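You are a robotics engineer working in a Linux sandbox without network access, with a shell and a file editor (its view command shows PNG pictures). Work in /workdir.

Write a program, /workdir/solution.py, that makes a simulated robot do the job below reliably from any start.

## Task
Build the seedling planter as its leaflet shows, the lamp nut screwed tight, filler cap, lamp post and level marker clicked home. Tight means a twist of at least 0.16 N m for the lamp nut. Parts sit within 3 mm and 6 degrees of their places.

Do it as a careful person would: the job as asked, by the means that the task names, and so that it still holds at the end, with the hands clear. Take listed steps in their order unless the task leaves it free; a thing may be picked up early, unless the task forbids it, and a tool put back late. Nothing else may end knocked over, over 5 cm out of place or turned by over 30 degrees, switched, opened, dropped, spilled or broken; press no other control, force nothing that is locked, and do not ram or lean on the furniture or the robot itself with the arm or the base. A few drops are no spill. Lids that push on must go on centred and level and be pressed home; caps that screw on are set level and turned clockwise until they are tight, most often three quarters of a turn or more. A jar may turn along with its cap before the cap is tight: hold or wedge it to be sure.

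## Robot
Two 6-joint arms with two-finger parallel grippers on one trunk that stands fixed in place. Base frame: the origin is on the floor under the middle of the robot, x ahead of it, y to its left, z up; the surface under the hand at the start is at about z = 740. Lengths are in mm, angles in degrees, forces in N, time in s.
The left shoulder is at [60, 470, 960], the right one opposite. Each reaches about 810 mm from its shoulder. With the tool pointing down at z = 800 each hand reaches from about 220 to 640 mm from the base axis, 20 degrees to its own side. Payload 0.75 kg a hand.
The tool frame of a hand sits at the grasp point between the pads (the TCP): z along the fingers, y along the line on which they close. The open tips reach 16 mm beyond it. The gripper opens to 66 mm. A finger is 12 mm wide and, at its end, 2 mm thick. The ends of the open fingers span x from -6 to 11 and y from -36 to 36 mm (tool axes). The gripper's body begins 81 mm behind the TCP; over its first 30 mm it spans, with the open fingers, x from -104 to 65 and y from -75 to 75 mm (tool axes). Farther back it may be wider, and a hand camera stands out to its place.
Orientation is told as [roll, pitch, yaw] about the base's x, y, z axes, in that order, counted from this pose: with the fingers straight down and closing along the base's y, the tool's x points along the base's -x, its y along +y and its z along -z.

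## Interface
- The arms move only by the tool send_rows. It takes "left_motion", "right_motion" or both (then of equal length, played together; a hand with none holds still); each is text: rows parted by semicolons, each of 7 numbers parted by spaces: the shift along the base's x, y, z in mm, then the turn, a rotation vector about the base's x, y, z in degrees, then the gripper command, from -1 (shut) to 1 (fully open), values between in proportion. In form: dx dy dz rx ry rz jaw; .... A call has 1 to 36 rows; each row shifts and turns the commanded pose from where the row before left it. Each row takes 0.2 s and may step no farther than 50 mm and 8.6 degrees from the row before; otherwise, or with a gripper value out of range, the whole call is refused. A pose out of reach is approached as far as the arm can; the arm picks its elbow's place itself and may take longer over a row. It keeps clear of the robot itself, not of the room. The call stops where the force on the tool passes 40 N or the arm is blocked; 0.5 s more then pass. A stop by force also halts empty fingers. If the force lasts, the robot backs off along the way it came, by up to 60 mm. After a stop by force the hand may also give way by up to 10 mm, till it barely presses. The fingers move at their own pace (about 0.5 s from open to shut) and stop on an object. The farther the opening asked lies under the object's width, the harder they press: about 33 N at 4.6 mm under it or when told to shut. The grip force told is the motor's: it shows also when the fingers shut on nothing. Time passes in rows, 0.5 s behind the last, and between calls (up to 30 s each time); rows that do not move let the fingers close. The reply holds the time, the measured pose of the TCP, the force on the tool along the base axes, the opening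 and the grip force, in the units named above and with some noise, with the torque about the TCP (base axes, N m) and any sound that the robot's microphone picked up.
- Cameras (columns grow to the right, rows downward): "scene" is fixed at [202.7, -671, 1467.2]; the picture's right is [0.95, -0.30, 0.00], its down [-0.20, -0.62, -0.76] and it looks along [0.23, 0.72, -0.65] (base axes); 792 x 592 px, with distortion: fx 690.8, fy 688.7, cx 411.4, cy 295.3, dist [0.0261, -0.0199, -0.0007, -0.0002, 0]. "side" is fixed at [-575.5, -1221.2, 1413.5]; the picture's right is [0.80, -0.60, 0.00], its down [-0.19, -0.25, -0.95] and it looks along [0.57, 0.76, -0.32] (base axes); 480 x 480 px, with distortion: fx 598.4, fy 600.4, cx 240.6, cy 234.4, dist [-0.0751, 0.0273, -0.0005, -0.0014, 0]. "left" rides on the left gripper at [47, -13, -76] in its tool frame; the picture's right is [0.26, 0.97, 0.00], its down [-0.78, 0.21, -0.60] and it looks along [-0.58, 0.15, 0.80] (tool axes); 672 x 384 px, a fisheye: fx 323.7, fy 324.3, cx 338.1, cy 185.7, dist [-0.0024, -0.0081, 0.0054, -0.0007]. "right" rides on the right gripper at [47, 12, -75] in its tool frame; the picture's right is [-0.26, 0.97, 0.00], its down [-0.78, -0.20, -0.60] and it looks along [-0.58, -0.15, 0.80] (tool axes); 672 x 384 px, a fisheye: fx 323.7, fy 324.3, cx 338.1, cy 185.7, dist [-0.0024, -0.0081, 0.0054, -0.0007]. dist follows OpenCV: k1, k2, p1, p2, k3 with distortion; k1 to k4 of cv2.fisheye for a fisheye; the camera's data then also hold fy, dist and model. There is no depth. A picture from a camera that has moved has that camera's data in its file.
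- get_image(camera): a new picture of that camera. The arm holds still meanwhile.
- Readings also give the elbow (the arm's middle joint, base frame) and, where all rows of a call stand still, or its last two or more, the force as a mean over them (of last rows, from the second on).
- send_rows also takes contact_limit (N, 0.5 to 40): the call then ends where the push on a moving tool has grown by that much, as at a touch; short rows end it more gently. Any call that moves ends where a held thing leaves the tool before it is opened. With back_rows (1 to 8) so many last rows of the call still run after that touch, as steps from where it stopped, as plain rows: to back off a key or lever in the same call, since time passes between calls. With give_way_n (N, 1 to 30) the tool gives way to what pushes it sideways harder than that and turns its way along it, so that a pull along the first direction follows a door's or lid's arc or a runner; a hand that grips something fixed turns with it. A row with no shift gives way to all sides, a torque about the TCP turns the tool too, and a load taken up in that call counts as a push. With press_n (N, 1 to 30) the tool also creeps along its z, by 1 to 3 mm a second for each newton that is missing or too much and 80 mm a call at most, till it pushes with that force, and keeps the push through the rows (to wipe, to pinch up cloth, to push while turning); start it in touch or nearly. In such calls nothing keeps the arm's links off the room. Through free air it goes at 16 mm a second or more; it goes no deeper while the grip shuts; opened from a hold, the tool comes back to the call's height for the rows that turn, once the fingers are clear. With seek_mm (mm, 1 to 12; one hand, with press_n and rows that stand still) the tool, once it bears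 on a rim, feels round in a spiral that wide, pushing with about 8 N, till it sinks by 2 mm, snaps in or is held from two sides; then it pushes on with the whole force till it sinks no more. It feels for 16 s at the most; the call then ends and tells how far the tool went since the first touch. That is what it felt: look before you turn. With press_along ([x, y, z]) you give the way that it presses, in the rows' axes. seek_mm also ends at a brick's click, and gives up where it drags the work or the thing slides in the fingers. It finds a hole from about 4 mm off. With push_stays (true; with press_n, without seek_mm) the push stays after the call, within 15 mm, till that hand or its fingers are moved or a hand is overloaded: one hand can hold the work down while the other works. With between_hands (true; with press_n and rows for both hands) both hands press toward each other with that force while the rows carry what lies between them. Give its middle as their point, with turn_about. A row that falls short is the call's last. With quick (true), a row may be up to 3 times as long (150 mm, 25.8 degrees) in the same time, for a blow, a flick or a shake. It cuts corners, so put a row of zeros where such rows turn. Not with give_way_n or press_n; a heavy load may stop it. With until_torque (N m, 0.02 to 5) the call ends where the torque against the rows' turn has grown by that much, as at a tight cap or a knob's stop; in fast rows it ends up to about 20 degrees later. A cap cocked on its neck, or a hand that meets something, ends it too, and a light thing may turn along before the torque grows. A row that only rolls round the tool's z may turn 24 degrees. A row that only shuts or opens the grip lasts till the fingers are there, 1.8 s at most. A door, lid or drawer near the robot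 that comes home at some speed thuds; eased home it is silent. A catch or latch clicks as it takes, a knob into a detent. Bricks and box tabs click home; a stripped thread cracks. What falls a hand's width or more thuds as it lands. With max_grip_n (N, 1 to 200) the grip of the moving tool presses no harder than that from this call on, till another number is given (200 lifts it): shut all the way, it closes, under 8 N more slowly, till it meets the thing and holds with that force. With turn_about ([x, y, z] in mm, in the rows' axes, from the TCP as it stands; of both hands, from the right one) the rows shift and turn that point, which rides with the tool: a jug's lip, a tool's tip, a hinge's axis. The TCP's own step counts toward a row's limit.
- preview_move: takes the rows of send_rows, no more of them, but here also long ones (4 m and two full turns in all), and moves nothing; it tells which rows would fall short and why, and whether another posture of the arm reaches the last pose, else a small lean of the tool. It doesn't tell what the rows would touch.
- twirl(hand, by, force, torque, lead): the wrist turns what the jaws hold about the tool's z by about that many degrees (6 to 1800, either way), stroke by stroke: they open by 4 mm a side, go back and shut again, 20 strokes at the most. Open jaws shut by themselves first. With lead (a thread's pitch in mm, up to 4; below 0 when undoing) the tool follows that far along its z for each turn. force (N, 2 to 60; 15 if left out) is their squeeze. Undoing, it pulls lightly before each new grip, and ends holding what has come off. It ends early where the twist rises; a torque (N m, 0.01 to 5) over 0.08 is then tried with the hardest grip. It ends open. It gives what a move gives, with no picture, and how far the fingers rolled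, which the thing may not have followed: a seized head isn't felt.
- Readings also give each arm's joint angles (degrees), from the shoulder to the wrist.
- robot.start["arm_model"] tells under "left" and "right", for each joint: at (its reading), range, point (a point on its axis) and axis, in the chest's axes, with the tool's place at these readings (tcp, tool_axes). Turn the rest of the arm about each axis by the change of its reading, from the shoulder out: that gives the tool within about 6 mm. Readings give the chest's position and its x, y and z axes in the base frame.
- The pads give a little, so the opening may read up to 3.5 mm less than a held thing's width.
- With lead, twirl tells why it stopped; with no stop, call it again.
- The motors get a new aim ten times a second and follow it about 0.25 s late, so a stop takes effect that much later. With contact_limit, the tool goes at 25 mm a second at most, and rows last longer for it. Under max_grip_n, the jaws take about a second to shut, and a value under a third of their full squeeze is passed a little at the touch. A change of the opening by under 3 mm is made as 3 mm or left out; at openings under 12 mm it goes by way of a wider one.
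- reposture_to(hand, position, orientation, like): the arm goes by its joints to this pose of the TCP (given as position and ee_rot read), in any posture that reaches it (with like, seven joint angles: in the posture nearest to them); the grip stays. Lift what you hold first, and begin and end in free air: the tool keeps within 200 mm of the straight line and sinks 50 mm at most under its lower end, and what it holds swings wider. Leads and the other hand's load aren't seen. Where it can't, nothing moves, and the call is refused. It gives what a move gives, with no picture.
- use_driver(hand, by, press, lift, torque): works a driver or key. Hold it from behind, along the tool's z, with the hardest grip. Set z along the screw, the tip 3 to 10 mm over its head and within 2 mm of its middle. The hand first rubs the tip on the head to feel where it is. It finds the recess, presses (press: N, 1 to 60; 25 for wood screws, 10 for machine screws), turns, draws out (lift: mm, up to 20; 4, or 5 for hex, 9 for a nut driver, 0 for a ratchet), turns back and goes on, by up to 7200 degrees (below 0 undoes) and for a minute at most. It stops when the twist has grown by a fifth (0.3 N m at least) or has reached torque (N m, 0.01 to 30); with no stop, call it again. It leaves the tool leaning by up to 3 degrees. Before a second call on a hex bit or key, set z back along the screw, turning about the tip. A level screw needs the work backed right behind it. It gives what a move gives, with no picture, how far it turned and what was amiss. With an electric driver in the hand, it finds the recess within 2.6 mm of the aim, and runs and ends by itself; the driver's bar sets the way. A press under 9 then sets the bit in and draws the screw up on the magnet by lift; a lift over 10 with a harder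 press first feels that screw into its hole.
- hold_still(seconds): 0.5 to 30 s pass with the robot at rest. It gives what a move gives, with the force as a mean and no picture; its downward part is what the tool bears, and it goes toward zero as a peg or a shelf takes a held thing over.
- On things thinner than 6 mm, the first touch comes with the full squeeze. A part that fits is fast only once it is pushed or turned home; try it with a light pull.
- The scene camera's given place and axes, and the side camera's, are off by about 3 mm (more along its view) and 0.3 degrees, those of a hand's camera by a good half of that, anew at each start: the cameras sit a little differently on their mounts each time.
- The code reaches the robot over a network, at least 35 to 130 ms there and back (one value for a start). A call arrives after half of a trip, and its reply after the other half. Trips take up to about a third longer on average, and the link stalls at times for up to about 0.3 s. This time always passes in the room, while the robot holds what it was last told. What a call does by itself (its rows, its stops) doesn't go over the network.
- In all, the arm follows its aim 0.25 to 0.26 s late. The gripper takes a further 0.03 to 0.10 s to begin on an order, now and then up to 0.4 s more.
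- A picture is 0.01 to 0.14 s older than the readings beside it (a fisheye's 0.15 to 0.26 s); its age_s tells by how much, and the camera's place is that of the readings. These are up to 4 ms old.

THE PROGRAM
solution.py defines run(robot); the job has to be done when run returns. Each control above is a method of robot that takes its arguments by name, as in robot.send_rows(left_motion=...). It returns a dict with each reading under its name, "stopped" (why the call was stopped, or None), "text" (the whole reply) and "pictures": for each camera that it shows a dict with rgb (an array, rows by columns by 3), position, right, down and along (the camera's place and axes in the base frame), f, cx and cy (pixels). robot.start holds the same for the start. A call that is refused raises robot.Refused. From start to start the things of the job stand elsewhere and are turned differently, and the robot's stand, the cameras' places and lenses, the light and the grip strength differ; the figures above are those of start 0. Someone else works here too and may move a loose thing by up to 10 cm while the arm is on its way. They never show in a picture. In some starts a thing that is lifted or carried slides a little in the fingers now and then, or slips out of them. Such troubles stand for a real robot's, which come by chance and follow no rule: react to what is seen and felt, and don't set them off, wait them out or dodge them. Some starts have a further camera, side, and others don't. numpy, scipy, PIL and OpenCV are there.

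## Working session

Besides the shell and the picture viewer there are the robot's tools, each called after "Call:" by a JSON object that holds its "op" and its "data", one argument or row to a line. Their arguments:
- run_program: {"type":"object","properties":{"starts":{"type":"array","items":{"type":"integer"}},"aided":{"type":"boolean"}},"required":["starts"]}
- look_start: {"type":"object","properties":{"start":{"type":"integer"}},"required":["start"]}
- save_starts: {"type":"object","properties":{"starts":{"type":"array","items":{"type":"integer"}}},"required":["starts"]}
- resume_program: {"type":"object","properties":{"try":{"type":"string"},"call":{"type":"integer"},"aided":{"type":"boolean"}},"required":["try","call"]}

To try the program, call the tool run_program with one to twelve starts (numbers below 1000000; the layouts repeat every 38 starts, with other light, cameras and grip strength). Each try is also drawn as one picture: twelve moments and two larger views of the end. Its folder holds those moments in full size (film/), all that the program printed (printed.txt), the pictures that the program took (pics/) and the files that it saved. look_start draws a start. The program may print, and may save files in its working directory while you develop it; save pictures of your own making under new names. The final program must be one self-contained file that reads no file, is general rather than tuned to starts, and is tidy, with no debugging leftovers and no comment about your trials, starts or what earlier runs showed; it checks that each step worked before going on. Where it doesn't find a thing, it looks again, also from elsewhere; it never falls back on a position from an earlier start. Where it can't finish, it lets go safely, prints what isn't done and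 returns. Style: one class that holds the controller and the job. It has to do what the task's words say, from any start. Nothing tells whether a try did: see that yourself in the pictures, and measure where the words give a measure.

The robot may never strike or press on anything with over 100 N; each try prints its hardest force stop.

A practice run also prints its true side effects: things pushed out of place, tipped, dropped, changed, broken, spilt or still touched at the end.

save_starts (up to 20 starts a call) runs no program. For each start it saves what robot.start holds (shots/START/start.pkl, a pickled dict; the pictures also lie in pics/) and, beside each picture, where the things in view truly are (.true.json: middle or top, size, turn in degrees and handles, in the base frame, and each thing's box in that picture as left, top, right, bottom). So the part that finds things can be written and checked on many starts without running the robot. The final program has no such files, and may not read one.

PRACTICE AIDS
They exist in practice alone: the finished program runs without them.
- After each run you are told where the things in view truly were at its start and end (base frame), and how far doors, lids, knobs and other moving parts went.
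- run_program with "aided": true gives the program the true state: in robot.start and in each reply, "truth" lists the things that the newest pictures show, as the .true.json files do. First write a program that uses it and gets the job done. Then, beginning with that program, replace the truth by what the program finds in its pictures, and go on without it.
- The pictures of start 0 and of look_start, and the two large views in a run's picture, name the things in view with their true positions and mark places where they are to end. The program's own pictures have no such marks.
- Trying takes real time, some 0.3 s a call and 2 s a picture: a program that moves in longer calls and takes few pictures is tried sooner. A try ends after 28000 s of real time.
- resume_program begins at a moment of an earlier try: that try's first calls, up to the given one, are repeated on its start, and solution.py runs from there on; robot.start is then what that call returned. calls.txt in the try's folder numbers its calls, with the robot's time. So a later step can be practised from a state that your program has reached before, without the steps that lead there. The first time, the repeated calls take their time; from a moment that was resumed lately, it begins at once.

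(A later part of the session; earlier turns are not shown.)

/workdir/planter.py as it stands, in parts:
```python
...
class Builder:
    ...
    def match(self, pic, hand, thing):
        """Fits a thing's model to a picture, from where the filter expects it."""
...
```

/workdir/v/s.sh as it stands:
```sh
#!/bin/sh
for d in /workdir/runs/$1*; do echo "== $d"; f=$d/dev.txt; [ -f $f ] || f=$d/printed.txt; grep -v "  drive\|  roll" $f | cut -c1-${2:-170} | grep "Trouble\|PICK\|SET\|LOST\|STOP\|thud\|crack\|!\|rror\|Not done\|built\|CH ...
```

Call:
{"op": "run_program", "data": {
  "starts": [59,63,64,71,72,73,74,75,50,76,77,78],
  "aided": true
}}

```text
start 59: the program ran to its end; ended at 1107 s after 614 calls; force stops 0; side effects: none; picture: runs/038_start59/film.png
truly, at the start (base frame, mm): planter trough middle [558.0, 64.0, 771.0], turned -88.0 degrees; water pump middle [440.0, 158.0, 765.0], turned -70.0 degrees; level float middle [397.0, 83.0, 782.0], turned -100.0 degrees; planter deck middle [542.0, 297.0, 757.0], turned -2.0 degrees; net pot middle [328.0, 371.0, 760.0], turned -94.0 degrees; seedling plug middle [353.0, 483.0, 770.0], turned -108.0 degrees; grow dome middle [382.0, -352.0, 760.0], turned -106.0 degrees; net pot middle [481.0, 399.0, 760.0], turned -92.0 degrees; seedling plug middle [513.0, 478.0, 770.0], turned -10.0 degrees; grow dome middle [491.0, -366.0, 760.0], turned -81.0 degrees; net pot middle [576.0, 418.0, 760.0], turned -71.0 degrees; seedling plug middle [598.0, 478.0, 770.0], turned 16.0 degrees; grow dome middle [581.0, -379.0, 760.0], turned -102.0 degrees; net pot middle [736.0, 382.0, 760.0], turned -73.0 degrees; seedling plug middle [678.0, 478.0, 770.0], turned 49.0 degrees; grow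 dome middle [667.0, -391.0, 760.0], turned -126.0 degrees
truly, at the end (base frame, mm): planter trough middle [394.0, -3.0, 771.0], turned 179.0 degrees; water pump middle [439.0, -14.0, 771.0], turned 178.0 degrees; level float middle [288.0, -13.0, 788.0], turned -100.0 degrees; planter deck middle [394.0, 16.0, 813.0], turned 179.0 degrees; net pot middle [288.0, 38.0, 794.0], turned -102.0 degrees; seedling plug middle [288.0, 38.0, 806.0], turned -114.0 degrees; grow dome middle [288.0, 38.0, 826.0], turned -102.0 degrees; net pot middle [358.0, 38.0, 794.0], turned -84.0 degrees; seedling plug middle [358.0, 38.0, 806.0], turned 2.0 degrees; grow dome middle [358.0, 37.0, 826.0], turned -83.0 degrees; net pot middle [429.0, 39.0, 794.0], turned -71.0 degrees; seedling plug middle [429.0, 39.0, 806.0], turned 33.0 degrees; grow dome middle [429.0, 39.0, 826.0], turned -99.0 degrees; net pot middle [498.0, 37.0, 794.0], turned -117.0 degrees; seedling plug middle [499.0, 37.0, 806.0], turned 19.0 degrees; grow dome middle [499.0, 37.0, 826.0], turned -140.0 degrees
Trouble: the pump slipped out.
Trouble: the pump slipped out.
Trouble: the head slipped out.
The planter is built.

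start 63: the program ran to its end; ended at 1054 s after 588 calls; force stops 0; side effects: none; picture: runs/038_start63/film.png
truly, at the start (base frame, mm): planter trough middle [583.0, 47.0, 771.0], turned -98.0 degrees; water pump middle [366.0, 60.0, 765.0], turned -109.0 degrees; level float middle [436.0, 63.0, 782.0], turned -100.0 degrees; planter deck middle [557.0, 292.0, 757.0], turned 1.0 degrees; net pot middle [343.0, 330.0, 760.0], turned -106.0 degrees; seedling plug middle [327.0, 470.0, 770.0], turned -102.0 degrees; grow dome middle [304.0, -288.0, 760.0], turned -80.0 degrees; net pot middle [455.0, 408.0, 760.0], turned -82.0 degrees; seedling plug middle [465.0, 467.0, 770.0], turned -62.0 degrees; grow dome middle [448.0, -375.0, 760.0], turned -100.0 degrees; net pot middle [567.0, 395.0, 760.0], turned -85.0 degrees; seedling plug middle [534.0, 481.0, 770.0], turned 17.0 degrees; grow dome middle [595.0, -382.0, 760.0], turned -63.0 degrees; net pot middle [656.0, 405.0, 760.0], turned -91.0 degrees; seedling plug middle [620.0, 474.0, 770.0], turned 87.0 degrees; grow dome middle [673.0, -396.0, 760.0], turned -114.0 degrees
truly, at the end (base frame, mm): planter trough middle [387.0, -4.0, 771.0], turned -180.0 degrees; water pump middle [432.0, -14.0, 771.0], turned 180.0 degrees; level float middle [281.0, -17.0, 788.0], turned -102.0 degrees; planter deck middle [386.0, 15.0, 813.0], turned -180.0 degrees; net pot middle [280.0, 37.0, 794.0], turned -103.0 degrees; seedling plug middle [280.0, 37.0, 806.0], turned -103.0 degrees; grow dome middle [280.0, 37.0, 826.0], turned -79.0 degrees; net pot middle [351.0, 36.0, 794.0], turned -79.0 degrees; seedling plug middle [351.0, 36.0, 806.0], turned -73.0 degrees; grow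 dome middle [351.0, 35.0, 826.0], turned -99.0 degrees; net pot middle [420.0, 36.0, 794.0], turned -84.0 degrees; seedling plug middle [420.0, 36.0, 806.0], turned 16.0 degrees; grow dome middle [420.0, 36.0, 826.0], turned -63.0 degrees; net pot middle [491.0, 37.0, 794.0], turned -107.0 degrees; seedling plug middle [490.0, 37.0, 806.0], turned 71.0 degrees; grow dome middle [491.0, 37.0, 826.0], turned -130.0 degrees
The planter is built.

start 64: the program ran to its end; ended at 1041 s after 597 calls; force stops 0; side effects: none; picture: runs/038_start64/film.png
truly, at the start (base frame, mm): planter trough middle [571.0, 50.0, 771.0], turned -88.0 degrees; water pump middle [437.0, 171.0, 765.0], turned -64.0 degrees; level float middle [434.0, 82.0, 782.0], turned -113.0 degrees; planter deck middle [540.0, 278.0, 757.0], turned -1.0 degrees; net pot middle [428.0, 428.0, 760.0], turned -54.0 degrees; seedling plug middle [339.0, 387.0, 770.0], turned -108.0 degrees; grow dome middle [306.0, -230.0, 760.0], turned -128.0 degrees; net pot middle [509.0, 434.0, 760.0], turned -115.0 degrees; seedling plug middle [499.0, 506.0, 770.0], turned -65.0 degrees; grow dome middle [523.0, -387.0, 760.0], turned -116.0 degrees; net pot middle [587.0, 382.0, 760.0], turned -74.0 degrees; seedling plug middle [596.0, 457.0, 770.0], turned 1.0 degrees; grow dome middle [604.0, -388.0, 760.0], turned -77.0 degrees; net pot middle [732.0, 351.0, 760.0], turned -94.0 degrees; seedling plug middle [676.0, 512.0, 770.0], turned 51.0 degrees; grow dome middle [778.0, -311.0, 760.0], turned -115.0 degrees
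truly, at the end (base frame, mm): planter trough middle [389.0, 3.0, 771.0], turned 178.0 degrees; water pump middle [434.0, -9.0, 771.0], turned -3.0 degrees; level float middle [283.0, -5.0, 788.0], turned -115.0 degrees; planter deck middle [389.0, 22.0, 813.0], turned 178.0 degrees; net pot middle [284.0, 47.0, 794.0], turned -47.0 degrees; seedling plug middle [284.0, 47.0, 806.0], turned -101.0 degrees; grow dome middle [284.0, 46.0, 826.0], turned -131.0 degrees; net pot middle [354.0, 44.0, 794.0], turned -119.0 degrees; seedling plug middle [355.0, 45.0, 806.0], turned -70.0 degrees; grow dome middle [354.0, 44.0, 826.0], turned -119.0 degrees; net pot middle [424.0, 41.0, 794.0], turned -77.0 degrees; seedling plug middle [423.0, 41.0, 806.0], turned -5.0 degrees; grow dome middle [424.0, 41.0, 826.0], turned -74.0 degrees; net pot middle [494.0, 39.0, 794.0], turned -126.0 degrees; seedling plug middle [495.0, 39.0, 806.0], turned 61.0 degrees; grow dome middle [494.0, 39.0, 826.0], turned -32.0 degrees
The planter is built.

start 71: the program ran to its end; ended at 1294 s after 753 calls; force stops 1, the hardest at 40 N; side effects: none; picture: runs/038_start71/film.png
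truly, at the start (base frame, mm): planter trough middle [566.0, 63.0, 771.0], turned -89.0 degrees; water pump middle [378.0, 141.0, 765.0], turned -63.0 degrees; level float middle [433.0, 126.0, 782.0], turned -70.0 degrees; planter deck middle [551.0, 299.0, 757.0], turned 0.0 degrees; net pot middle [350.0, 380.0, 760.0], turned -102.0 degrees; seedling plug middle [394.0, 485.0, 770.0], turned -73.0 degrees; grow dome middle [370.0, -355.0, 760.0], turned -82.0 degrees; net pot middle [469.0, 439.0, 760.0], turned -73.0 degrees; seedling plug middle [535.0, 518.0, 770.0], turned -24.0 degrees; grow dome middle [518.0, -361.0, 760.0], turned -95.0 degrees; net pot middle [580.0, 405.0, 760.0], turned -108.0 degrees; seedling plug middle [589.0, 481.0, 770.0], turned 1.0 degrees; grow dome middle [584.0, -403.0, 760.0], turned -93.0 degrees; net pot middle [727.0, 402.0, 760.0], turned -106.0 degrees; seedling plug middle [724.0, 467.0, 770.0], turned 37.0 degrees; grow dome middle [752.0, -261.0, 760.0], turned -125.0 degrees
truly, at the end (base frame, mm): planter trough middle [410.0, 8.0, 771.0], turned -179.0 degrees; water pump middle [455.0, -2.0, 771.0], turned 1.0 degrees; level float middle [305.0, -6.0, 788.0], turned 54.0 degrees; planter deck middle [410.0, 25.0, 813.0], turned -179.0 degrees; net pot middle [303.0, 43.0, 794.0], turned -103.0 degrees; seedling plug middle [303.0, 44.0, 806.0], turned -74.0 degrees; grow dome middle [303.0, 42.0, 826.0], turned -80.0 degrees; net pot middle [373.0, 47.0, 794.0], turned -72.0 degrees; seedling plug middle [373.0, 47.0, 806.0], turned -23.0 degrees; grow dome middle [374.0, 46.0, 826.0], turned -109.0 degrees; net pot middle [443.0, 47.0, 794.0], turned -103.0 degrees; seedling plug middle [443.0, 47.0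, 806.0], turned 10.0 degrees; grow dome middle [443.0, 46.0, 826.0], turned -92.0 degrees; net pot middle [515.0, 50.0, 794.0], turned -154.0 degrees; seedling plug middle [515.0, 50.0, 806.0], turned 38.0 degrees; grow dome middle [516.0, 50.0, 826.0], turned -63.0 degrees
Trouble: the trough is not where it was.
Trouble: the float does not go in.
Trouble: the deck does not sit in its place.
The planter is built.

start 72: the program ran to its end; ended at 1159 s after 681 calls; force stops 0; side effects: none; picture: runs/038_start72/film.png
truly, at the start (base frame, mm): planter trough middle [567.0, 60.0, 771.0], turned -87.0 degrees; water pump middle [343.0, 63.0, 765.0], turned -80.0 degrees; level float middle [433.0, 100.0, 782.0], turned -71.0 degrees; planter deck middle [522.0, 293.0, 757.0], turned -3.0 degrees; net pot middle [410.0, 417.0, 760.0], turned -79.0 degrees; seedling plug middle [328.0, 444.0, 770.0], turned -87.0 degrees; grow dome middle [327.0, -373.0, 760.0], turned -69.0 degrees; net pot middle [527.0, 412.0, 760.0], turned -83.0 degrees; seedling plug middle [533.0, 480.0, 770.0], turned -52.0 degrees; grow dome middle [447.0, -378.0, 760.0], turned -114.0 degrees; net pot middle [597.0, 441.0, 760.0], turned -89.0 degrees; seedling plug middle [607.0, 513.0, 770.0], turned -18.0 degrees; grow dome middle [545.0, -361.0, 760.0], turned -124.0 degrees; net pot middle [695.0, 440.0, 760.0], turned -98.0 degrees; seedling plug middle [666.0, 495.0, 770.0], turned 84.0 degrees; grow dome middle [743.0, -326.0, 760.0], turned -102.0 degrees
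truly, at the end (base frame, mm): planter trough middle [396.0, 8.0, 771.0], turned -179.0 degrees; water pump middle [441.0, -2.0, 771.0], turned -179.0 degrees; level float middle [291.0, -4.0, 788.0], turned -69.0 degrees; planter deck middle [395.0, 27.0, 813.0], turned -179.0 degrees; net pot middle [289.0, 47.0, 794.0], turned -74.0 degrees; seedling plug middle [289.0, 48.0, 806.0], turned -85.0 degrees; grow dome middle [290.0, 47.0, 826.0], turned -68.0 degrees; net pot middle [361.0, 48.0, 794.0], turned -84.0 degrees; seedling plug middle [361.0, 49.0, 806.0], turned -53.0 degrees; grow dome middle [361.0, 48.0, 826.0], turned -114.0 degrees; net pot middle [429.0, 50.0, 794.0], turned -89.0 degrees; seedling plug middle [429.0, 49.0, 806.0], turned -16.0 degrees; grow dome middle [429.0, 50.0, 826.0], turned -123.0 degrees; net pot middle [500.0, 49.0, 794.0], turned -104.0 degrees; seedling plug middle [500.0, 49.0, 806.0], turned 105.0 degrees; grow dome middle [500.0, 49.0, 826.0], turned -161.0 degrees
Trouble: the nut does not sit in its place.
The planter is built.

start 73: the program ran to its end; ended at 1086 s after 624 calls; force stops 0; side effects: none; picture: runs/038_start73/film.png
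truly, at the start (base frame, mm): planter trough middle [611.0, 43.0, 771.0], turned -92.0 degrees; water pump middle [458.0, 136.0, 765.0], turned -67.0 degrees; level float middle [485.0, -27.0, 782.0], turned -70.0 degrees; planter deck middle [500.0, 284.0, 757.0], turned -6.0 degrees; net pot middle [405.0, 402.0, 760.0], turned -93.0 degrees; seedling plug middle [298.0, 359.0, 770.0], turned -98.0 degrees; grow dome middle [408.0, -382.0, 760.0], turned -87.0 degrees; net pot middle [507.0, 410.0, 760.0], turned -84.0 degrees; seedling plug middle [425.0, 460.0, 770.0], turned -26.0 degrees; grow dome middle [504.0, -394.0, 760.0], turned -108.0 degrees; net pot middle [587.0, 400.0, 760.0], turned -90.0 degrees; seedling plug middle [564.0, 458.0, 770.0], turned 19.0 degrees; grow dome middle [607.0, -383.0, 760.0], turned -104.0 degrees; net pot middle [650.0, 410.0, 760.0], turned -104.0 degrees; seedling plug middle [761.0, 419.0, 770.0], turned 72.0 degrees; grow dome middle [747.0, -268.0, 760.0], turned -83.0 degrees
truly, at the end (base frame, mm): planter trough middle [387.0, -1.0, 771.0], turned 178.0 degrees; water pump middle [432.0, -13.0, 771.0], turned -3.0 degrees; level float middle [281.0, -8.0, 788.0], turned -75.0 degrees; planter deck middle [387.0, 18.0, 813.0], turned 177.0 degrees; net pot middle [283.0, 45.0, 794.0], turned -96.0 degrees; seedling plug middle [283.0, 45.0, 806.0], turned -100.0 degrees; grow dome middle [283.0, 45.0, 826.0], turned -90.0 degrees; net pot middle [352.0, 42.0, 794.0], turned -88.0 degrees; seedling plug middle [352.0, 42.0, 806.0], turned -29.0 degrees; grow dome middle [352.0, 43.0, 826.0], turned -111.0 degrees; net pot middle [422.0, 38.0, 794.0], turned -104.0 degrees; seedling plug middle [422.0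, 38.0, 806.0], turned 11.0 degrees; grow dome middle [421.0, 38.0, 826.0], turned -105.0 degrees; net pot middle [494.0, 36.0, 794.0], turned -114.0 degrees; seedling plug middle [494.0, 36.0, 806.0], turned 69.0 degrees; grow dome middle [494.0, 37.0, 826.0], turned -25.0 degrees
Trouble: the post does not go in.
The planter is built.

start 74: the program ran to its end; ended at 989 s after 562 calls; force stops 0; side effects: none; picture: runs/038_start74/film.png
truly, at the start (base frame, mm): planter trough middle [571.0, 43.0, 771.0], turned -82.0 degrees; water pump middle [363.0, 102.0, 765.0], turned -71.0 degrees; level float middle [415.0, 143.0, 782.0], turned -75.0 degrees; planter deck middle [544.0, 279.0, 757.0], turned 2.0 degrees; net pot middle [301.0, 346.0, 760.0], turned -94.0 degrees; seedling plug middle [379.0, 482.0, 770.0], turned -70.0 degrees; grow dome middle [324.0, -360.0, 760.0], turned -91.0 degrees; net pot middle [480.0, 413.0, 760.0], turned -100.0 degrees; seedling plug middle [434.0, 487.0, 770.0], turned -64.0 degrees; grow dome middle [519.0, -410.0, 760.0], turned -95.0 degrees; net pot middle [564.0, 410.0, 760.0], turned -96.0 degrees; seedling plug middle [717.0, 490.0, 770.0], turned -2.0 degrees; grow dome middle [606.0, -388.0, 760.0], turned -84.0 degrees; net pot middle [659.0, 405.0, 760.0], turned -63.0 degrees; seedling plug middle [543.0, 472.0, 770.0], turned 57.0 degrees; grow dome middle [716.0, -397.0, 760.0], turned -74.0 degrees
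truly, at the end (base frame, mm): planter trough middle [394.0, -2.0, 771.0], turned -179.0 degrees; water pump middle [439.0, -12.0, 771.0], turned 1.0 degrees; level float middle [290.0, -16.0, 788.0], turned -69.0 degrees; planter deck middle [393.0, 16.0, 813.0], turned -179.0 degrees; net pot middle [287.0, 35.0, 794.0], turned -93.0 degrees; seedling plug middle [287.0, 36.0, 806.0], turned -69.0 degrees; grow dome middle [288.0, 36.0, 826.0], turned -88.0 degrees; net pot middle [357.0, 37.0, 794.0], turned -116.0 degrees; seedling plug middle [357.0, 38.0, 806.0], turned -69.0 degrees; grow dome middle [358.0, 38.0, 826.0], turned -93.0 degrees; net pot middle [427.0, 37.0, 794.0], turned -92.0 degrees; seedling plug middle [498.0, 40.0, 806.0], turned -15.0 degrees; grow dome middle [427.0, 38.0, 826.0], turned -83.0 degrees; net pot middle [498.0, 41.0, 794.0], turned -73.0 degrees; seedling plug middle [427.0, 38.0, 806.0], turned 62.0 degrees; grow dome middle [498.0, 41.0, 826.0], turned -72.0 degrees
The planter is built.

start 75: the program ran to its end; ended at 1164 s after 657 calls; force stops 0; side effects: none; picture: runs/038_start75/film.png
truly, at the start (base frame, mm): planter trough middle [562.0, 53.0, 771.0], turned -95.0 degrees; water pump middle [393.0, 173.0, 765.0], turned -53.0 degrees; level float middle [389.0, 100.0, 782.0], turned -104.0 degrees; planter deck middle [515.0, 290.0, 757.0], turned 1.0 degrees; net pot middle [389.0, 407.0, 760.0], turned -96.0 degrees; seedling plug middle [407.0, 489.0, 770.0], turned -58.0 degrees; grow dome middle [354.0, -282.0, 760.0], turned -117.0 degrees; net pot middle [530.0, 410.0, 760.0], turned -92.0 degrees; seedling plug middle [469.0, 462.0, 770.0], turned -51.0 degrees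; grow dome middle [440.0, -398.0, 760.0], turned -59.0 degrees; net pot middle [597.0, 447.0, 760.0], turned -104.0 degrees; seedling plug middle [609.0, 519.0, 770.0], turned 19.0 degrees; grow dome middle [539.0, -402.0, 760.0], turned -96.0 degrees; net pot middle [720.0, 304.0, 760.0], turned -110.0 degrees; seedling plug middle [726.0, 462.0, 770.0], turned 30.0 degrees; grow dome middle [639.0, -378.0, 760.0], turned -127.0 degrees
truly, at the end (base frame, mm): planter trough middle [405.0, 3.0, 771.0], turned -178.0 degrees; water pump middle [451.0, -6.0, 771.0], turned -179.0 degrees; level float middle [301.0, -11.0, 788.0], turned 53.0 degrees; planter deck middle [404.0, 21.0, 813.0], turned -178.0 degrees; net pot middle [299.0, 39.0, 794.0], turned -98.0 degrees; seedling plug middle [298.0, 39.0, 806.0], turned -56.0 degrees; grow dome middle [299.0, 38.0, 826.0], turned -115.0 degrees; net pot middle [368.0, 41.0, 794.0], turned -96.0 degrees; seedling plug middle [368.0, 41.0, 806.0], turned -51.0 degrees; grow dome middle [367.0, 40.0, 826.0], turned -56.0 degrees; net pot middle [437.0, 43.0, 794.0], turned -104.0 degrees; seedling plug middle [437.0, 43.0, 806.0], turned 21.0 degrees; grow dome middle [438.0, 43.0, 826.0], turned -109.0 degrees; net pot middle [507.0, 46.0, 794.0], turned -136.0 degrees; seedling plug middle [507.0, 46.0, 806.0], turned -11.0 degrees; grow dome middle [508.0, 46.0, 826.0], turned -138.0 degrees
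Trouble: the trough has been moved.
Trouble: the float does not go in.
Trouble: the float is not where it was.
The planter is built.

start 50: the program ran to its end; ended at 1037 s after 595 calls; force stops 0; side effects: none; picture: runs/038_start50/film.png
truly, at the start (base frame, mm): planter trough middle [568.0, 30.0, 771.0], turned -82.0 degrees; water pump middle [380.0, 47.0, 765.0], turned -83.0 degrees; level float middle [399.0, 131.0, 782.0], turned -67.0 degrees; planter deck middle [545.0, 296.0, 757.0], turned 3.0 degrees; net pot middle [310.0, 310.0, 760.0], turned -118.0 degrees; seedling plug middle [428.0, 501.0, 770.0], turned -96.0 degrees; grow dome middle [369.0, -353.0, 760.0], turned -60.0 degrees; net pot middle [511.0, 400.0, 760.0], turned -90.0 degrees; seedling plug middle [508.0, 463.0, 770.0], turned -22.0 degrees; grow dome middle [476.0, -402.0, 760.0], turned -96.0 degrees; net pot middle [583.0, 428.0, 760.0], turned -85.0 degrees; seedling plug middle [589.0, 510.0, 770.0], turned -11.0 degrees; grow dome middle [563.0, -391.0, 760.0], turned -114.0 degrees; net pot middle [776.0, 362.0, 760.0], turned -95.0 degrees; seedling plug middle [759.0, 484.0, 770.0], turned 50.0 degrees; grow dome middle [748.0, -385.0, 760.0], turned -101.0 degrees
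truly, at the end (base frame, mm): planter trough middle [398.0, 8.0, 771.0], turned -180.0 degrees; water pump middle [444.0, -2.0, 771.0], turned 0.0 degrees; level float middle [294.0, -4.0, 788.0], turned -66.0 degrees; planter deck middle [399.0, 26.0, 813.0], turned -180.0 degrees; net pot middle [294.0, 47.0, 794.0], turned -124.0 degrees; seedling plug middle [294.0, 47.0, 806.0], turned -96.0 degrees; grow dome middle [295.0, 48.0, 826.0], turned -60.0 degrees; net pot middle [364.0, 46.0, 794.0], turned -101.0 degrees; seedling plug middle [364.0, 46.0, 806.0], turned -34.0 degrees; grow dome middle [363.0, 46.0, 826.0], turned -97.0 degrees; net pot middle [433.0, 47.0, 794.0], turned -84.0 degrees; seedling plug middle [433.0, 47.0, 806.0], turned -11.0 degrees; grow dome middle [433.0, 48.0, 826.0], turned -129.0 degrees; net pot middle [505.0, 49.0, 794.0], turned 157.0 degrees; seedling plug middle [505.0, 49.0, 806.0], turned 18.0 degrees; grow dome middle [504.0, 49.0, 826.0], turned -28.0 degrees
The planter is built.

start 76: the program ran to its end; ended at 1167 s after 663 calls; force stops 0; side effects: none; picture: runs/038_start76/film.png
truly, at the start (base frame, mm): planter trough middle [608.0, 130.0, 771.0], turned -80.0 degrees; water pump middle [373.0, 220.0, 765.0], turned -100.0 degrees; level float middle [433.0, 188.0, 782.0], turned -119.0 degrees; planter deck middle [502.0, 387.0, 757.0], turned 0.0 degrees; net pot middle [309.0, 417.0, 760.0], turned -121.0 degrees; seedling plug middle [413.0, 595.0, 770.0], turned -114.0 degrees; grow dome middle [392.0, -276.0, 760.0], turned -123.0 degrees; net pot middle [409.0, 490.0, 760.0], turned -102.0 degrees; seedling plug middle [503.0, 570.0, 770.0], turned -21.0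 degrees; grow dome middle [481.0, -271.0, 760.0], turned -57.0 degrees; net pot middle [688.0, 434.0, 760.0], turned -91.0 degrees; seedling plug middle [576.0, 566.0, 770.0], turned -17.0 degrees; grow dome middle [565.0, -283.0, 760.0], turned -75.0 degrees; net pot middle [661.0, 528.0, 760.0], turned -103.0 degrees; seedling plug middle [726.0, 499.0, 770.0], turned 96.0 degrees; grow dome middle [677.0, -260.0, 760.0], turned -84.0 degrees
truly, at the end (base frame, mm): planter trough middle [382.0, 29.0, 771.0], turned -180.0 degrees; water pump middle [427.0, 20.0, 771.0], turned 0.0 degrees; level float middle [276.0, 17.0, 788.0], turned -121.0 degrees; planter deck middle [381.0, 48.0, 813.0], turned -179.0 degrees; net pot middle [275.0, 68.0, 794.0], turned -123.0 degrees; seedling plug middle [275.0, 68.0, 806.0], turned -117.0 degrees; grow dome middle [274.0, 69.0, 826.0], turned -123.0 degrees; net pot middle [345.0, 68.0, 794.0], turned -103.0 degrees; seedling plug middle [344.0, 68.0, 806.0], turned -20.0 degrees; grow dome middle [345.0, 68.0, 826.0], turned -56.0 degrees; net pot middle [485.0, 71.0, 794.0], turned -96.0 degrees; seedling plug middle [415.0, 71.0, 806.0], turned -16.0 degrees; grow dome middle [415.0, 70.0, 826.0], turned -91.0 degrees; net pot middle [415.0, 71.0, 794.0], turned -102.0 degrees; seedling plug middle [485.0, 71.0, 806.0], turned 76.0 degrees; grow dome middle [484.0, 71.0, 826.0], turned -97.0 degrees
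Trouble: the head slipped out.
The planter is built.

start 77: the program ran to its end; ended at 1090 s after 632 calls; force stops 0; side effects: none; picture: runs/038_start77/film.png
truly, at the start (base frame, mm): planter trough middle [574.0, 36.0, 771.0], turned -99.0 degrees; water pump middle [397.0, 163.0, 765.0], turned -114.0 degrees; level float middle [413.0, 78.0, 782.0], turned -77.0 degrees; planter deck middle [548.0, 278.0, 757.0], turned 5.0 degrees; net pot middle [342.0, 301.0, 760.0], turned -106.0 degrees; seedling plug middle [373.0, 385.0, 770.0], turned -111.0 degrees; grow dome middle [338.0, -269.0, 760.0], turned -130.0 degrees; net pot middle [489.0, 405.0, 760.0], turned -111.0 degrees; seedling plug middle [528.0, 488.0, 770.0], turned -38.0 degrees; grow dome middle [415.0, -371.0, 760.0], turned -126.0 degrees; net pot middle [596.0, 398.0, 760.0], turned -66.0 degrees; seedling plug middle [607.0, 509.0, 770.0], turned -2.0 degrees; grow dome middle [567.0, -377.0, 760.0], turned -73.0 degrees; net pot middle [777.0, 364.0, 760.0], turned -95.0 degrees; seedling plug middle [694.0, 471.0, 770.0], turned 53.0 degrees; grow dome middle [751.0, -351.0, 760.0], turned -87.0 degrees
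truly, at the end (base frame, mm): planter trough middle [402.0, 7.0, 771.0], turned 178.0 degrees; water pump middle [447.0, -5.0, 771.0], turned -2.0 degrees; level float middle [296.0, -2.0, 788.0], turned -84.0 degrees; planter deck middle [402.0, 25.0, 813.0], turned 178.0 degrees; net pot middle [297.0, 50.0, 794.0], turned -108.0 degrees; seedling plug middle [297.0, 50.0, 806.0], turned -114.0 degrees; grow dome middle [297.0, 51.0, 826.0], turned -132.0 degrees; net pot middle [367.0, 47.0, 794.0], turned -107.0 degrees; seedling plug middle [367.0, 47.0, 806.0], turned -35.0 degrees; grow dome middle [367.0, 48.0, 826.0], turned -126.0 degrees; net pot middle [437.0, 46.0, 794.0], turned 84.0 degrees; seedling plug middle [437.0, 46.0, 806.0], turned -6.0 degrees; grow dome middle [438.0, 46.0, 826.0], turned -95.0 degrees; net pot middle [507.0, 45.0, 794.0], turned -116.0 degrees; seedling plug middle [507.0, 45.0, 806.0], turned 64.0 degrees; grow dome middle [507.0, 46.0, 826.0], turned -114.0 degrees
Trouble: the pot does not go in.
Trouble: the pot has been moved.
The planter is built.

start 78: the program ran to its end; ended at 1038 s after 576 calls; force stops 0; side effects: none; picture: runs/038_start78/film.png
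truly, at the start (base frame, mm): planter trough middle [585.0, 51.0, 771.0], turned -98.0 degrees; water pump middle [341.0, 13.0, 765.0], turned -128.0 degrees; level float middle [434.0, 99.0, 782.0], turned -64.0 degrees; planter deck middle [545.0, 294.0, 757.0], turned -4.0 degrees; net pot middle [393.0, 399.0, 760.0], turned -88.0 degrees; seedling plug middle [436.0, 474.0, 770.0], turned -56.0 degrees; grow dome middle [338.0, -238.0, 760.0], turned -70.0 degrees; net pot middle [518.0, 410.0, 760.0], turned -89.0 degrees; seedling plug middle [491.0, 463.0, 770.0], turned -6.0 degrees; grow dome middle [403.0, -387.0, 760.0], turned -91.0 degrees; net pot middle [589.0, 403.0, 760.0], turned -97.0 degrees; seedling plug middle [572.0, 503.0, 770.0], turned -18.0 degrees; grow dome middle [504.0, -415.0, 760.0], turned -61.0 degrees; net pot middle [653.0, 400.0, 760.0], turned -90.0 degrees; seedling plug middle [730.0, 496.0, 770.0], turned 29.0 degrees; grow dome middle [715.0, -360.0, 760.0], turned -71.0 degrees
truly, at the end (base frame, mm): planter trough middle [389.0, 1.0, 771.0], turned -180.0 degrees; water pump middle [434.0, -9.0, 771.0], turned -180.0 degrees; level float middle [284.0, -10.0, 788.0], turned -62.0 degrees; planter deck middle [388.0, 19.0, 813.0], turned -180.0 degrees; net pot middle [283.0, 41.0, 794.0], turned -91.0 degrees; seedling plug middle [283.0, 41.0, 806.0], turned -57.0 degrees; grow dome middle [352.0, 40.0, 826.0], turned -70.0 degrees; net pot middle [353.0, 40.0, 794.0], turned -92.0 degrees; seedling plug middle [353.0, 40.0, 806.0], turned -5.0 degrees; grow dome middle [284.0, 41.0, 826.0], turned -91.0 degrees; net pot middle [422.0, 39.0, 794.0], turned -105.0 degrees; seedling plug middle [422.0, 39.0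, 806.0], turned -25.0 degrees; grow dome middle [422.0, 39.0, 826.0], turned -91.0 degrees; net pot middle [493.0, 40.0, 794.0], turned -75.0 degrees; seedling plug middle [493.0, 39.0, 806.0], turned -7.0 degrees; grow dome middle [493.0, 40.0, 826.0], turned -86.0 degrees
The planter is built.
```

```bash
cd /workdir; ls runs/038_start71 runs/038_start71/film | head -60 | tr '\n' ' '; for s in 71 72 73 75 77; do v/s.sh 038_start$s | grep -v "PICK\|torque grew"; done
```

```text
runs/038_start71: calls.txt ck_000.pkl ck_026.pkl ck_028.pkl ck_136.pkl ck_157.pkl ck_226.pkl ck_265.pkl ck_288.pkl ck_312.pkl ck_333.pkl ck_353.pkl ck_374.pkl ck_395.pkl ck_416.pkl ck_437.pkl ck_461.pkl ck_482.pkl ck_501.pkl ck_519.pkl ck_547.pkl ck_582.pkl ck_610.pkl ck_649.pkl ck_671.pkl ck_753.pkl dev.txt film film.png log.pkl ov pics printed.txt solution.py  runs/038_start71/film: 00_0s.png 01_44s.png 02_96s.png 03_142s.png 04_203s.png 05_318s.png 06_443s.png 07_681s.png 08_802s.png 09_945s.png 10_1163s.png 11_1294s.png == /workdir/runs/038_start71
#39 SET DOWN pump (262.0,160.0,740.0 y117.1 l0.0)
#53 SET DOWN float (322.0,200.0,740.0 y-0.0 l0.0)
#67 SET DOWN cap (282.0,-100.0,740.0 y-0.0 l0.0)
#80 SET DOWN nut (262.0,-180.0,740.0 y-0.0 l0.0)
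#96 SET DOWN marker (342.0,-140.0,740.0 y0.0 l0.0)
#103  look r !trough[0.11/-0.01/178] d=[ 0.   0.2  0.  -0.   0.   0.1] LOST trough(539,58)[0.11/-0.01/178]
Trouble: the trough is not where it was.
Trouble: the float does not go in.
#200 SET DOWN float (262.0,140.0,740.0 y150.0 l0.0)
Trouble: the deck does not sit in its place.
#556 SET DOWN post (262.0,-300.0,735.0 y-89.4 l0.0)
   #634 send_rows STOP stopped in row 9 (right hand): the force on the tool passed its limit at 40 N (the readings are from after the stop); the commanded pose is now the
The planter is built.
#753 CHECKPOINT end t=1294 real 2362
== /workdir/runs/038_start72
#37 SET DOWN pump (262.0,160.0,740.0 y100.2 l0.0)
#50 SET DOWN float (262.0,240.0,740.0 y-0.0 l0.0)
#66 SET DOWN cap (262.0,-100.0,740.0 y-0.0 l0.0)
#74  look r marker[0.96/0.94/48] d=[ 1.2  1.2  0.1 -0.   0.   0. ] LOST nut(539,-136)[0.34/0.11/58]
#81 SET DOWN marker (342.0,-120.0,740.0 y-0.0 l0.0)
#416  look r dome[0.82/0.62/74] d=[ 0.1 -0.3  0.   0.   0.   0. ] LOST head(496,-282)[0.06/0.02/120]
#463 SET DOWN dome (262.0,-340.0,740.0 y150.0 l0.0)
#552  look r nut[] d=[-0.1 -0.1 -0.1 -0.  -0.  -0. ] !post[0.39/0.00/23] d=[-0.1 -0.2 -0.  -0.  -0.   0. ] head[0.94/0.65/46] d=[-0.2 -0.2  0.   0.   0.   0. ]
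   #554 send_rows   ['heard: thud']
#556  look r !nut[0.10/0.03/52] d=[ 0.  -0.1 -0.   0.  -0.  -0. ] post[0.72/0.00/18] d=[ 0.1 -0.1 -0.   0.  -0.  -0. ] head[1.00/0.93/59] d=[ 0.  -0.1 -0.1  0.  -0.  -0. 
#558  look r !nut[0.15/-0.00/55] d=[-0.2  0.6 -0.3 -0.  -0.   0.1] post[0.62/0.04/39] d=[-0.1  0.4 -0.3 -0.  -0.   0.1] head[0.98/0.94/84] d=[-0.   0.5 -0.1 -0.1 -0.1  0.
Trouble: the nut does not sit in its place.
#560  look r !nut[] d=[0. 0. 0. 0. 0. 0.]
#562  look r !nut[0.68/0.94/31] d=[0. 0. 0. 0. 0. 0.]
#573 SET DOWN nut (262.0,-220.0,740.0 y-105.0 l0.0)
The planter is built.
#681 CHECKPOINT end t=1159 real 2088
== /workdir/runs/038_start73
#36 SET DOWN pump (262.0,160.0,740.0 y112.4 l0.0)
#51 SET DOWN float (262.0,-100.0,740.0 y0.0 l0.0)
#66 SET DOWN cap (322.0,-140.0,740.0 y0.0 l0.0)
#79 SET DOWN marker (262.0,-180.0,740.0 y0.0 l0.0)
#417 SET DOWN post (262.0,-300.0,735.0 y-90.5 l0.0)
Trouble: the post does not go in.
#480 SET DOWN post (262.0,-100.0,735.0 y0.0 l0.0)
The planter is built.
#624 CHECKPOINT end t=1086 real 2031
== /workdir/runs/038_start75
#36 SET DOWN pump (262.0,180.0,740.0 y127.8 l0.0)
#49 SET DOWN float (262.0,260.0,740.0 y0.0 l0.0)
#65 SET DOWN cap (262.0,-100.0,740.0 y-90.0 l0.0)
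Trouble: the trough has been moved.
Trouble: the float does not go in.
#171 SET DOWN float (262.0,140.0,740.0 y150.0 l0.0)
#178  look l !float[0.41/0.25/101] d=[0. 0. 0. 0. 0. 0.]
Trouble: the float is not where it was.
The planter is built.
#657 CHECKPOINT end t=1164 real 2119
== /workdir/runs/038_start77
#37  look l !float[0.24/0.18/42] d=[-0.2 -0.3 -0.2 -0.   0.  -0. ]
#37 SET DOWN float (262.0,160.0,740.0 y0.0 l0.0)
#52 SET DOWN cap (262.0,-100.0,740.0 y0.0 l0.0)
#66 SET DOWN nut (262.0,-180.0,740.0 y-0.0 l0.0)
#79 SET DOWN marker (322.0,-140.0,740.0 y0.0 l0.0)
#104 SET DOWN pump (342.0,180.0,740.0 y66.3 l0.0)
#171  look l deck[] d=[-0.3  0.9 -0.7  0.2  0.1  0. ] trough[0.92/0.92/24] d=[-0.3  0.4 -0.  -0.   0.   0. ] LOST dome(331,-271)[0.10/0.22/41]
Trouble: the pot does not go in.
#294 SET DOWN pot (262.0,160.0,740.0 y150.0 l0.0)
Trouble: the pot has been moved.
#552  look r nut[] d=[-0.1 -0.2  0.  -0.  -0.  -0. ] !post[] d=[-0.2 -0.4 -0.   0.  -0.   0.1] head[0.98/0.80/75] d=[-0.2 -0.5 -0.1 -0.  -0.   0.1]
#555  look r nut[] d=[ 0.   0.1  0.   0.   0.  -0. ] !post[] d=[-0.  0.  0.  0.  0.  0.] head[0.87/0.59/56] d=[-0.  0.  0.  0.  0.  0.]
#559  look r nut[1.00/0.95/49] d=[ 0.  -0.5  0.2  1.4 -0.1 -0. ] !post[] d=[ 0.1 -0.1  0.   0.  -0.  -0. ] head[0.87/0.80/60] d=[ 0.  -0.1 -0.  -0.  -0.  -0. ]
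The planter is built.
#632 CHECKPOINT end t=1090 real 2033
```

View /workdir/runs/038_start71/film.png

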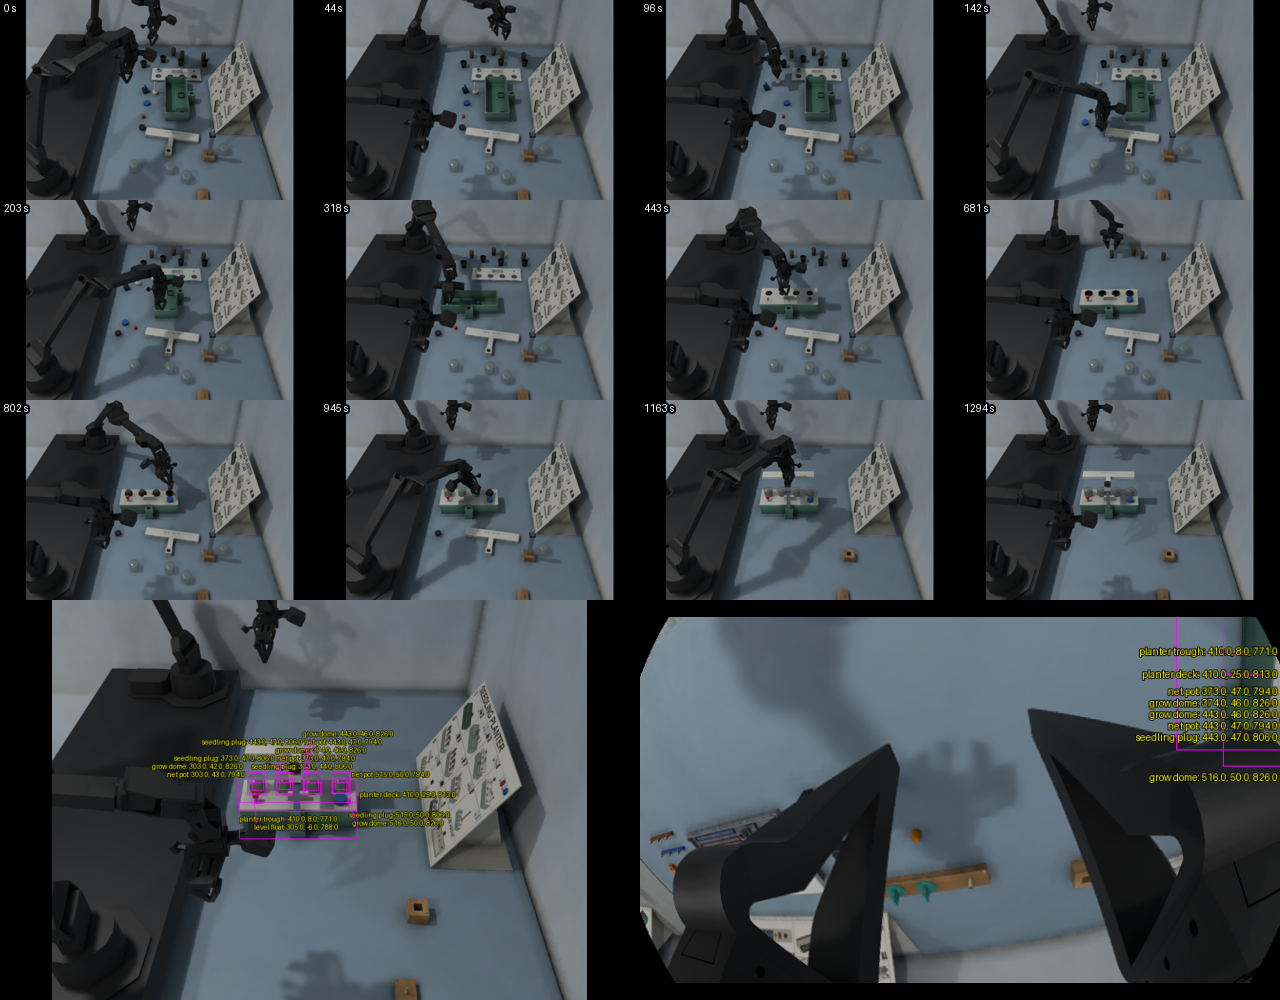

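```bash
cd /workdir && cat > v/p.sh <<'E'
#!/bin/sh
# p.sh run from to [nodrive]
awk -v a=$2 -v b=$3 '{ if (match($0,/^ *#[0-9]+/)) { s=substr($0,RSTART,RLENGTH); gsub(/[ #]/,"",s); n=s+0 } if (n>=a && n<=b) print }' /workdir/runs/$1/dev.txt | if [ -n "$4" ]; then grep -v "  drive"; else cat; fi | sed 's/  */ /g; s/\[ /[/g; s/ \]/]/g' | cut -c1-${W:-230}
E
chmod +x v/p.sh; v/p.sh 038_start71 157 200 1; echo; v/p.sh 038_start71 622 640
```

```text
#157 look l pump[0.66/0.57/94] d=[-0.3 -0.7 0.2 -0.1 0.1 -0.5] trough[0.97/0.72/140] d=[0. -0.3 0. -0. 0. 0.]
#157 miss pump [-0.3 -0.4 0.1 -0.1 0. -0.5]
#157 CHECKPOINT fit_in float t=286 real 399
#157 PICK float (322.4,199.9,740.2 y-0.1 l0.0) left cost 0.0 tilt 0 [-46. 24. 24. 0. 38. 47.]
#159 look l float[0.90/0.46/94] d=[0.2 -0.5 0.1 -0. -0. 0.]
#163 grip 0 gap 6.6 F 25.9
#165 look l float[0.71/0.41/33] d=[-0.1 0. 7.9 16.9 -0.1 -0.]
#167 look l float[] d=[0.2 0.2 -0.2 0.1 -0. -0.1] trough[1.00/0.96/101] d=[0.2 -0.1 0. -0. -0. 0.]
#172 look l float[] d=[-0. -0. 0. -0. -0. 0.] trough[0.94/0.87/97] d=[0. -0.1 0. -0. -0. -0.]
#172 miss float [0.1 -1.7 12.1 -0.6 -0.4 0.1]
#174 look l float[] d=[-0.1 -0.1 -0.2 0. 0. -0.] trough[0.91/0.98/99] d=[-0.1 -0.3 0. 0. 0. 0.1]
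#181 look l float[] d=[0.1 0.1 0.1 -0. -0. 0.] trough[0.94/0.87/87] d=[0.1 0. -0. -0. -0. -0.]
#181 miss float [0.3 -0.3 11.5 -0.3 -0.2 -0.]
#183 look l float[0.65/0.45/34] d=[0.3 0. 1.1 -0.3 -0.2 0.1] trough[1.00/0.92/88] d=[-0.1 0.1 0. -0. -0. -0.]
#187 look l float[0.72/0.36/32] d=[0.3 0.6 2. 0. -0.4 0.1] trough[0.93/0.87/87] d=[0.1 0.2 -0. -0. -0. -0.]
#187 miss float [0.8 -1. 12.7 -0.4 -0.2 -0.]
#189 look l float[] d=[-0. -0.1 -0.1 0. 0. -0.] trough[1.00/0.97/99] d=[0. -0.3 0. 0. 0. 0.]
#192 look l float[] d=[0. 0.1 0.1 -0. -0. 0.] trough[1.00/0.88/89] d=[0. 0.2 -0. -0. -0. 0.]
#192 miss float [0.7 -2.4 11.3 -0.7 -0.1 0.2]
#194 look l float[] d=[-0.1 -0. -0.1 0. 0. 0.] trough[1.00/0.98/96] d=[-0.1 -0.1 0. 0. 0. -0.]
#200 look l float[0.73/0.38/30] d=[0.2 -0.3 1.7 -0.4 -0.1 0.1] trough[0.97/0.86/93] d=[-0.1 -0.1 -0. -0. 0. -0.]
#200 miss float [0.7 -0.4 12.8 -0.5 -0.5 0.3]
Trouble: the float does not go in.
#200 SET DOWN float (262.0,140.0,740.0 y150.0 l0.0)

#622 drive r 16 mv [27.4 -2.5 -35.3 -4.3 35. 24.3] err [0.09 -0.38 -0.37 -0.04 0.2 0.04] tcp [-0.3 0.8 5.6] 
#623 look r head[] d=[0.1 -0.3 0. -0. -0.1 0.] post[0.87/0.71/54] d=[-0.1 0.8 -0.3 -0. 0.1 0.1]
#624 drive r 4 mv [3.5 0.5 2.1 -8.5 -1.9 3.3] err [0.15 0.18 0.13 -0.22 0.07 -0.09] tcp [-1. -0.1 -2.4] 
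#625 drive r 1 mv [-0.2 -0.2 -0.1 0.2 -0.1 0.1] err [0.14 0.08 -0.29 -0.2 -0.02 0.21] tcp [0.1 1.3 0.9] 
#626 drive r 1 mv [-0.1 -0.1 0.3 0.2 0. -0.2] err [-0.03 -0.02 0.47 -0.1 -0.34 0.06] tcp [0.2 -0.8 -2.3] 
#627 drive r 1 mv [0. 0. -0.5 0.1 0.3 -0.1] err [0.11 -0.05 0.38 -0.09 0.05 0.06] tcp [-1.5 -0.8 -1.7] 
#628 drive r 1 mv [-0.1 0. -0.4 0.1 -0.1 -0.1] err [0. -0.06 0.78 -0.08 -0.49 -0.09] tcp [-0.5 -1. -3.6] 
#629 drive r 12 mv [-3.6 0.1 2.3 8.5 -2.2 -3.9] err [0.05 -1.01 -0.1 -0.05 0.08 0.09] tcp [-0.1 0.4 10.2] C F[-4.0, -2.9, -5.0] gap 27.3
#630 look r head[] d=[0. -0. -0.2 0. 0. -0.] post[0.90/0.91/61] d=[-0. 0.2 0.1 -0. -0. 0.]
#630 miss head [0.6 0. 20.2 -0.1 0.3 -0.1]
#631 drive r 3 mv [-0.1 0.4 -3.9 0.1 3.8 0.3] err [0.06 -0.43 0.65 -0.11 -0.39 0.03] tcp [-0.8 -0.6 0.5] 
#632 look r head[] d=[-0.1 0.2 -0.1 0. 0. -0.] post[0.92/0.77/52] d=[0.1 -0.1 0. -0. 0. 0.1]
#633 drive r 4 mv [-0.1 11.9 -19.5 0.4 15.7 1.7] err [-0.01 -0.98 1.72 -0.18 -1.22 -0.08] tcp [0.1 -0.8 0.5] 
 #634 send_rows STOP stopped in row 9 (right hand): the force on the tool passed its limit at 40 N (the readings are from after the stop); the commanded pose is now the measured one []
#634 drive r 12 mv [0.1 -10. 21.3 -0. -18. -2.2] err [0.08 9.57 -19.38 0.03 17.09 2.04] tcp [1.9 3.5 9.7] C F[-19.2, -21.9, -11.7] gap 27.3
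#635 look r head[] d=[-0.2 -0. -0.1 -0. 0.1 -0.] post[0.89/0.87/64] d=[0.1 0.4 0.1 0. 0. 0.1]
#635 miss head [0.2 -1.2 19.9 5.8 -5.6 0.]
#636 drive r 5 mv [-0.1 -10.2 15.4 -0. -13.2 -1.7] err [-0.02 0.99 -0. -0.14 0.18 0.14] tcp [0.2 -0.8 -9.5] 
#637 look r head[] d=[0.3 0.2 0. 0. -0. 0.] post[0.85/0.90/60] d=[-0.2 0.1 0.1 -0. 0. 0.]
#638 drive r 4 mv [-3.6 -0.8 3. 8.6 -2.5 -4.4] err [0.03 -0.04 -0.23 0.04 0.25 0.01] tcp [-0.3 0.2 1.6] 
#639 drive r 12 mv [3.6 0.5 1.3 -8.5 -1.8 3.7] err [0.07 -1.09 -0.15 0.06 0. 0.03] tcp [-0.2 1.1 11.3] C F[1.8, 0.3, -1.2] gap 27.3
#640 look r head[] d=[-0.1 0.1 -0.2 0. -0. 0.] post[0.90/0.87/61] d=[0.1 0. 0.1 -0. 0. 0.]
#640 miss head [0.5 -0.4 21.5 -0.4 0.3 0.]
```

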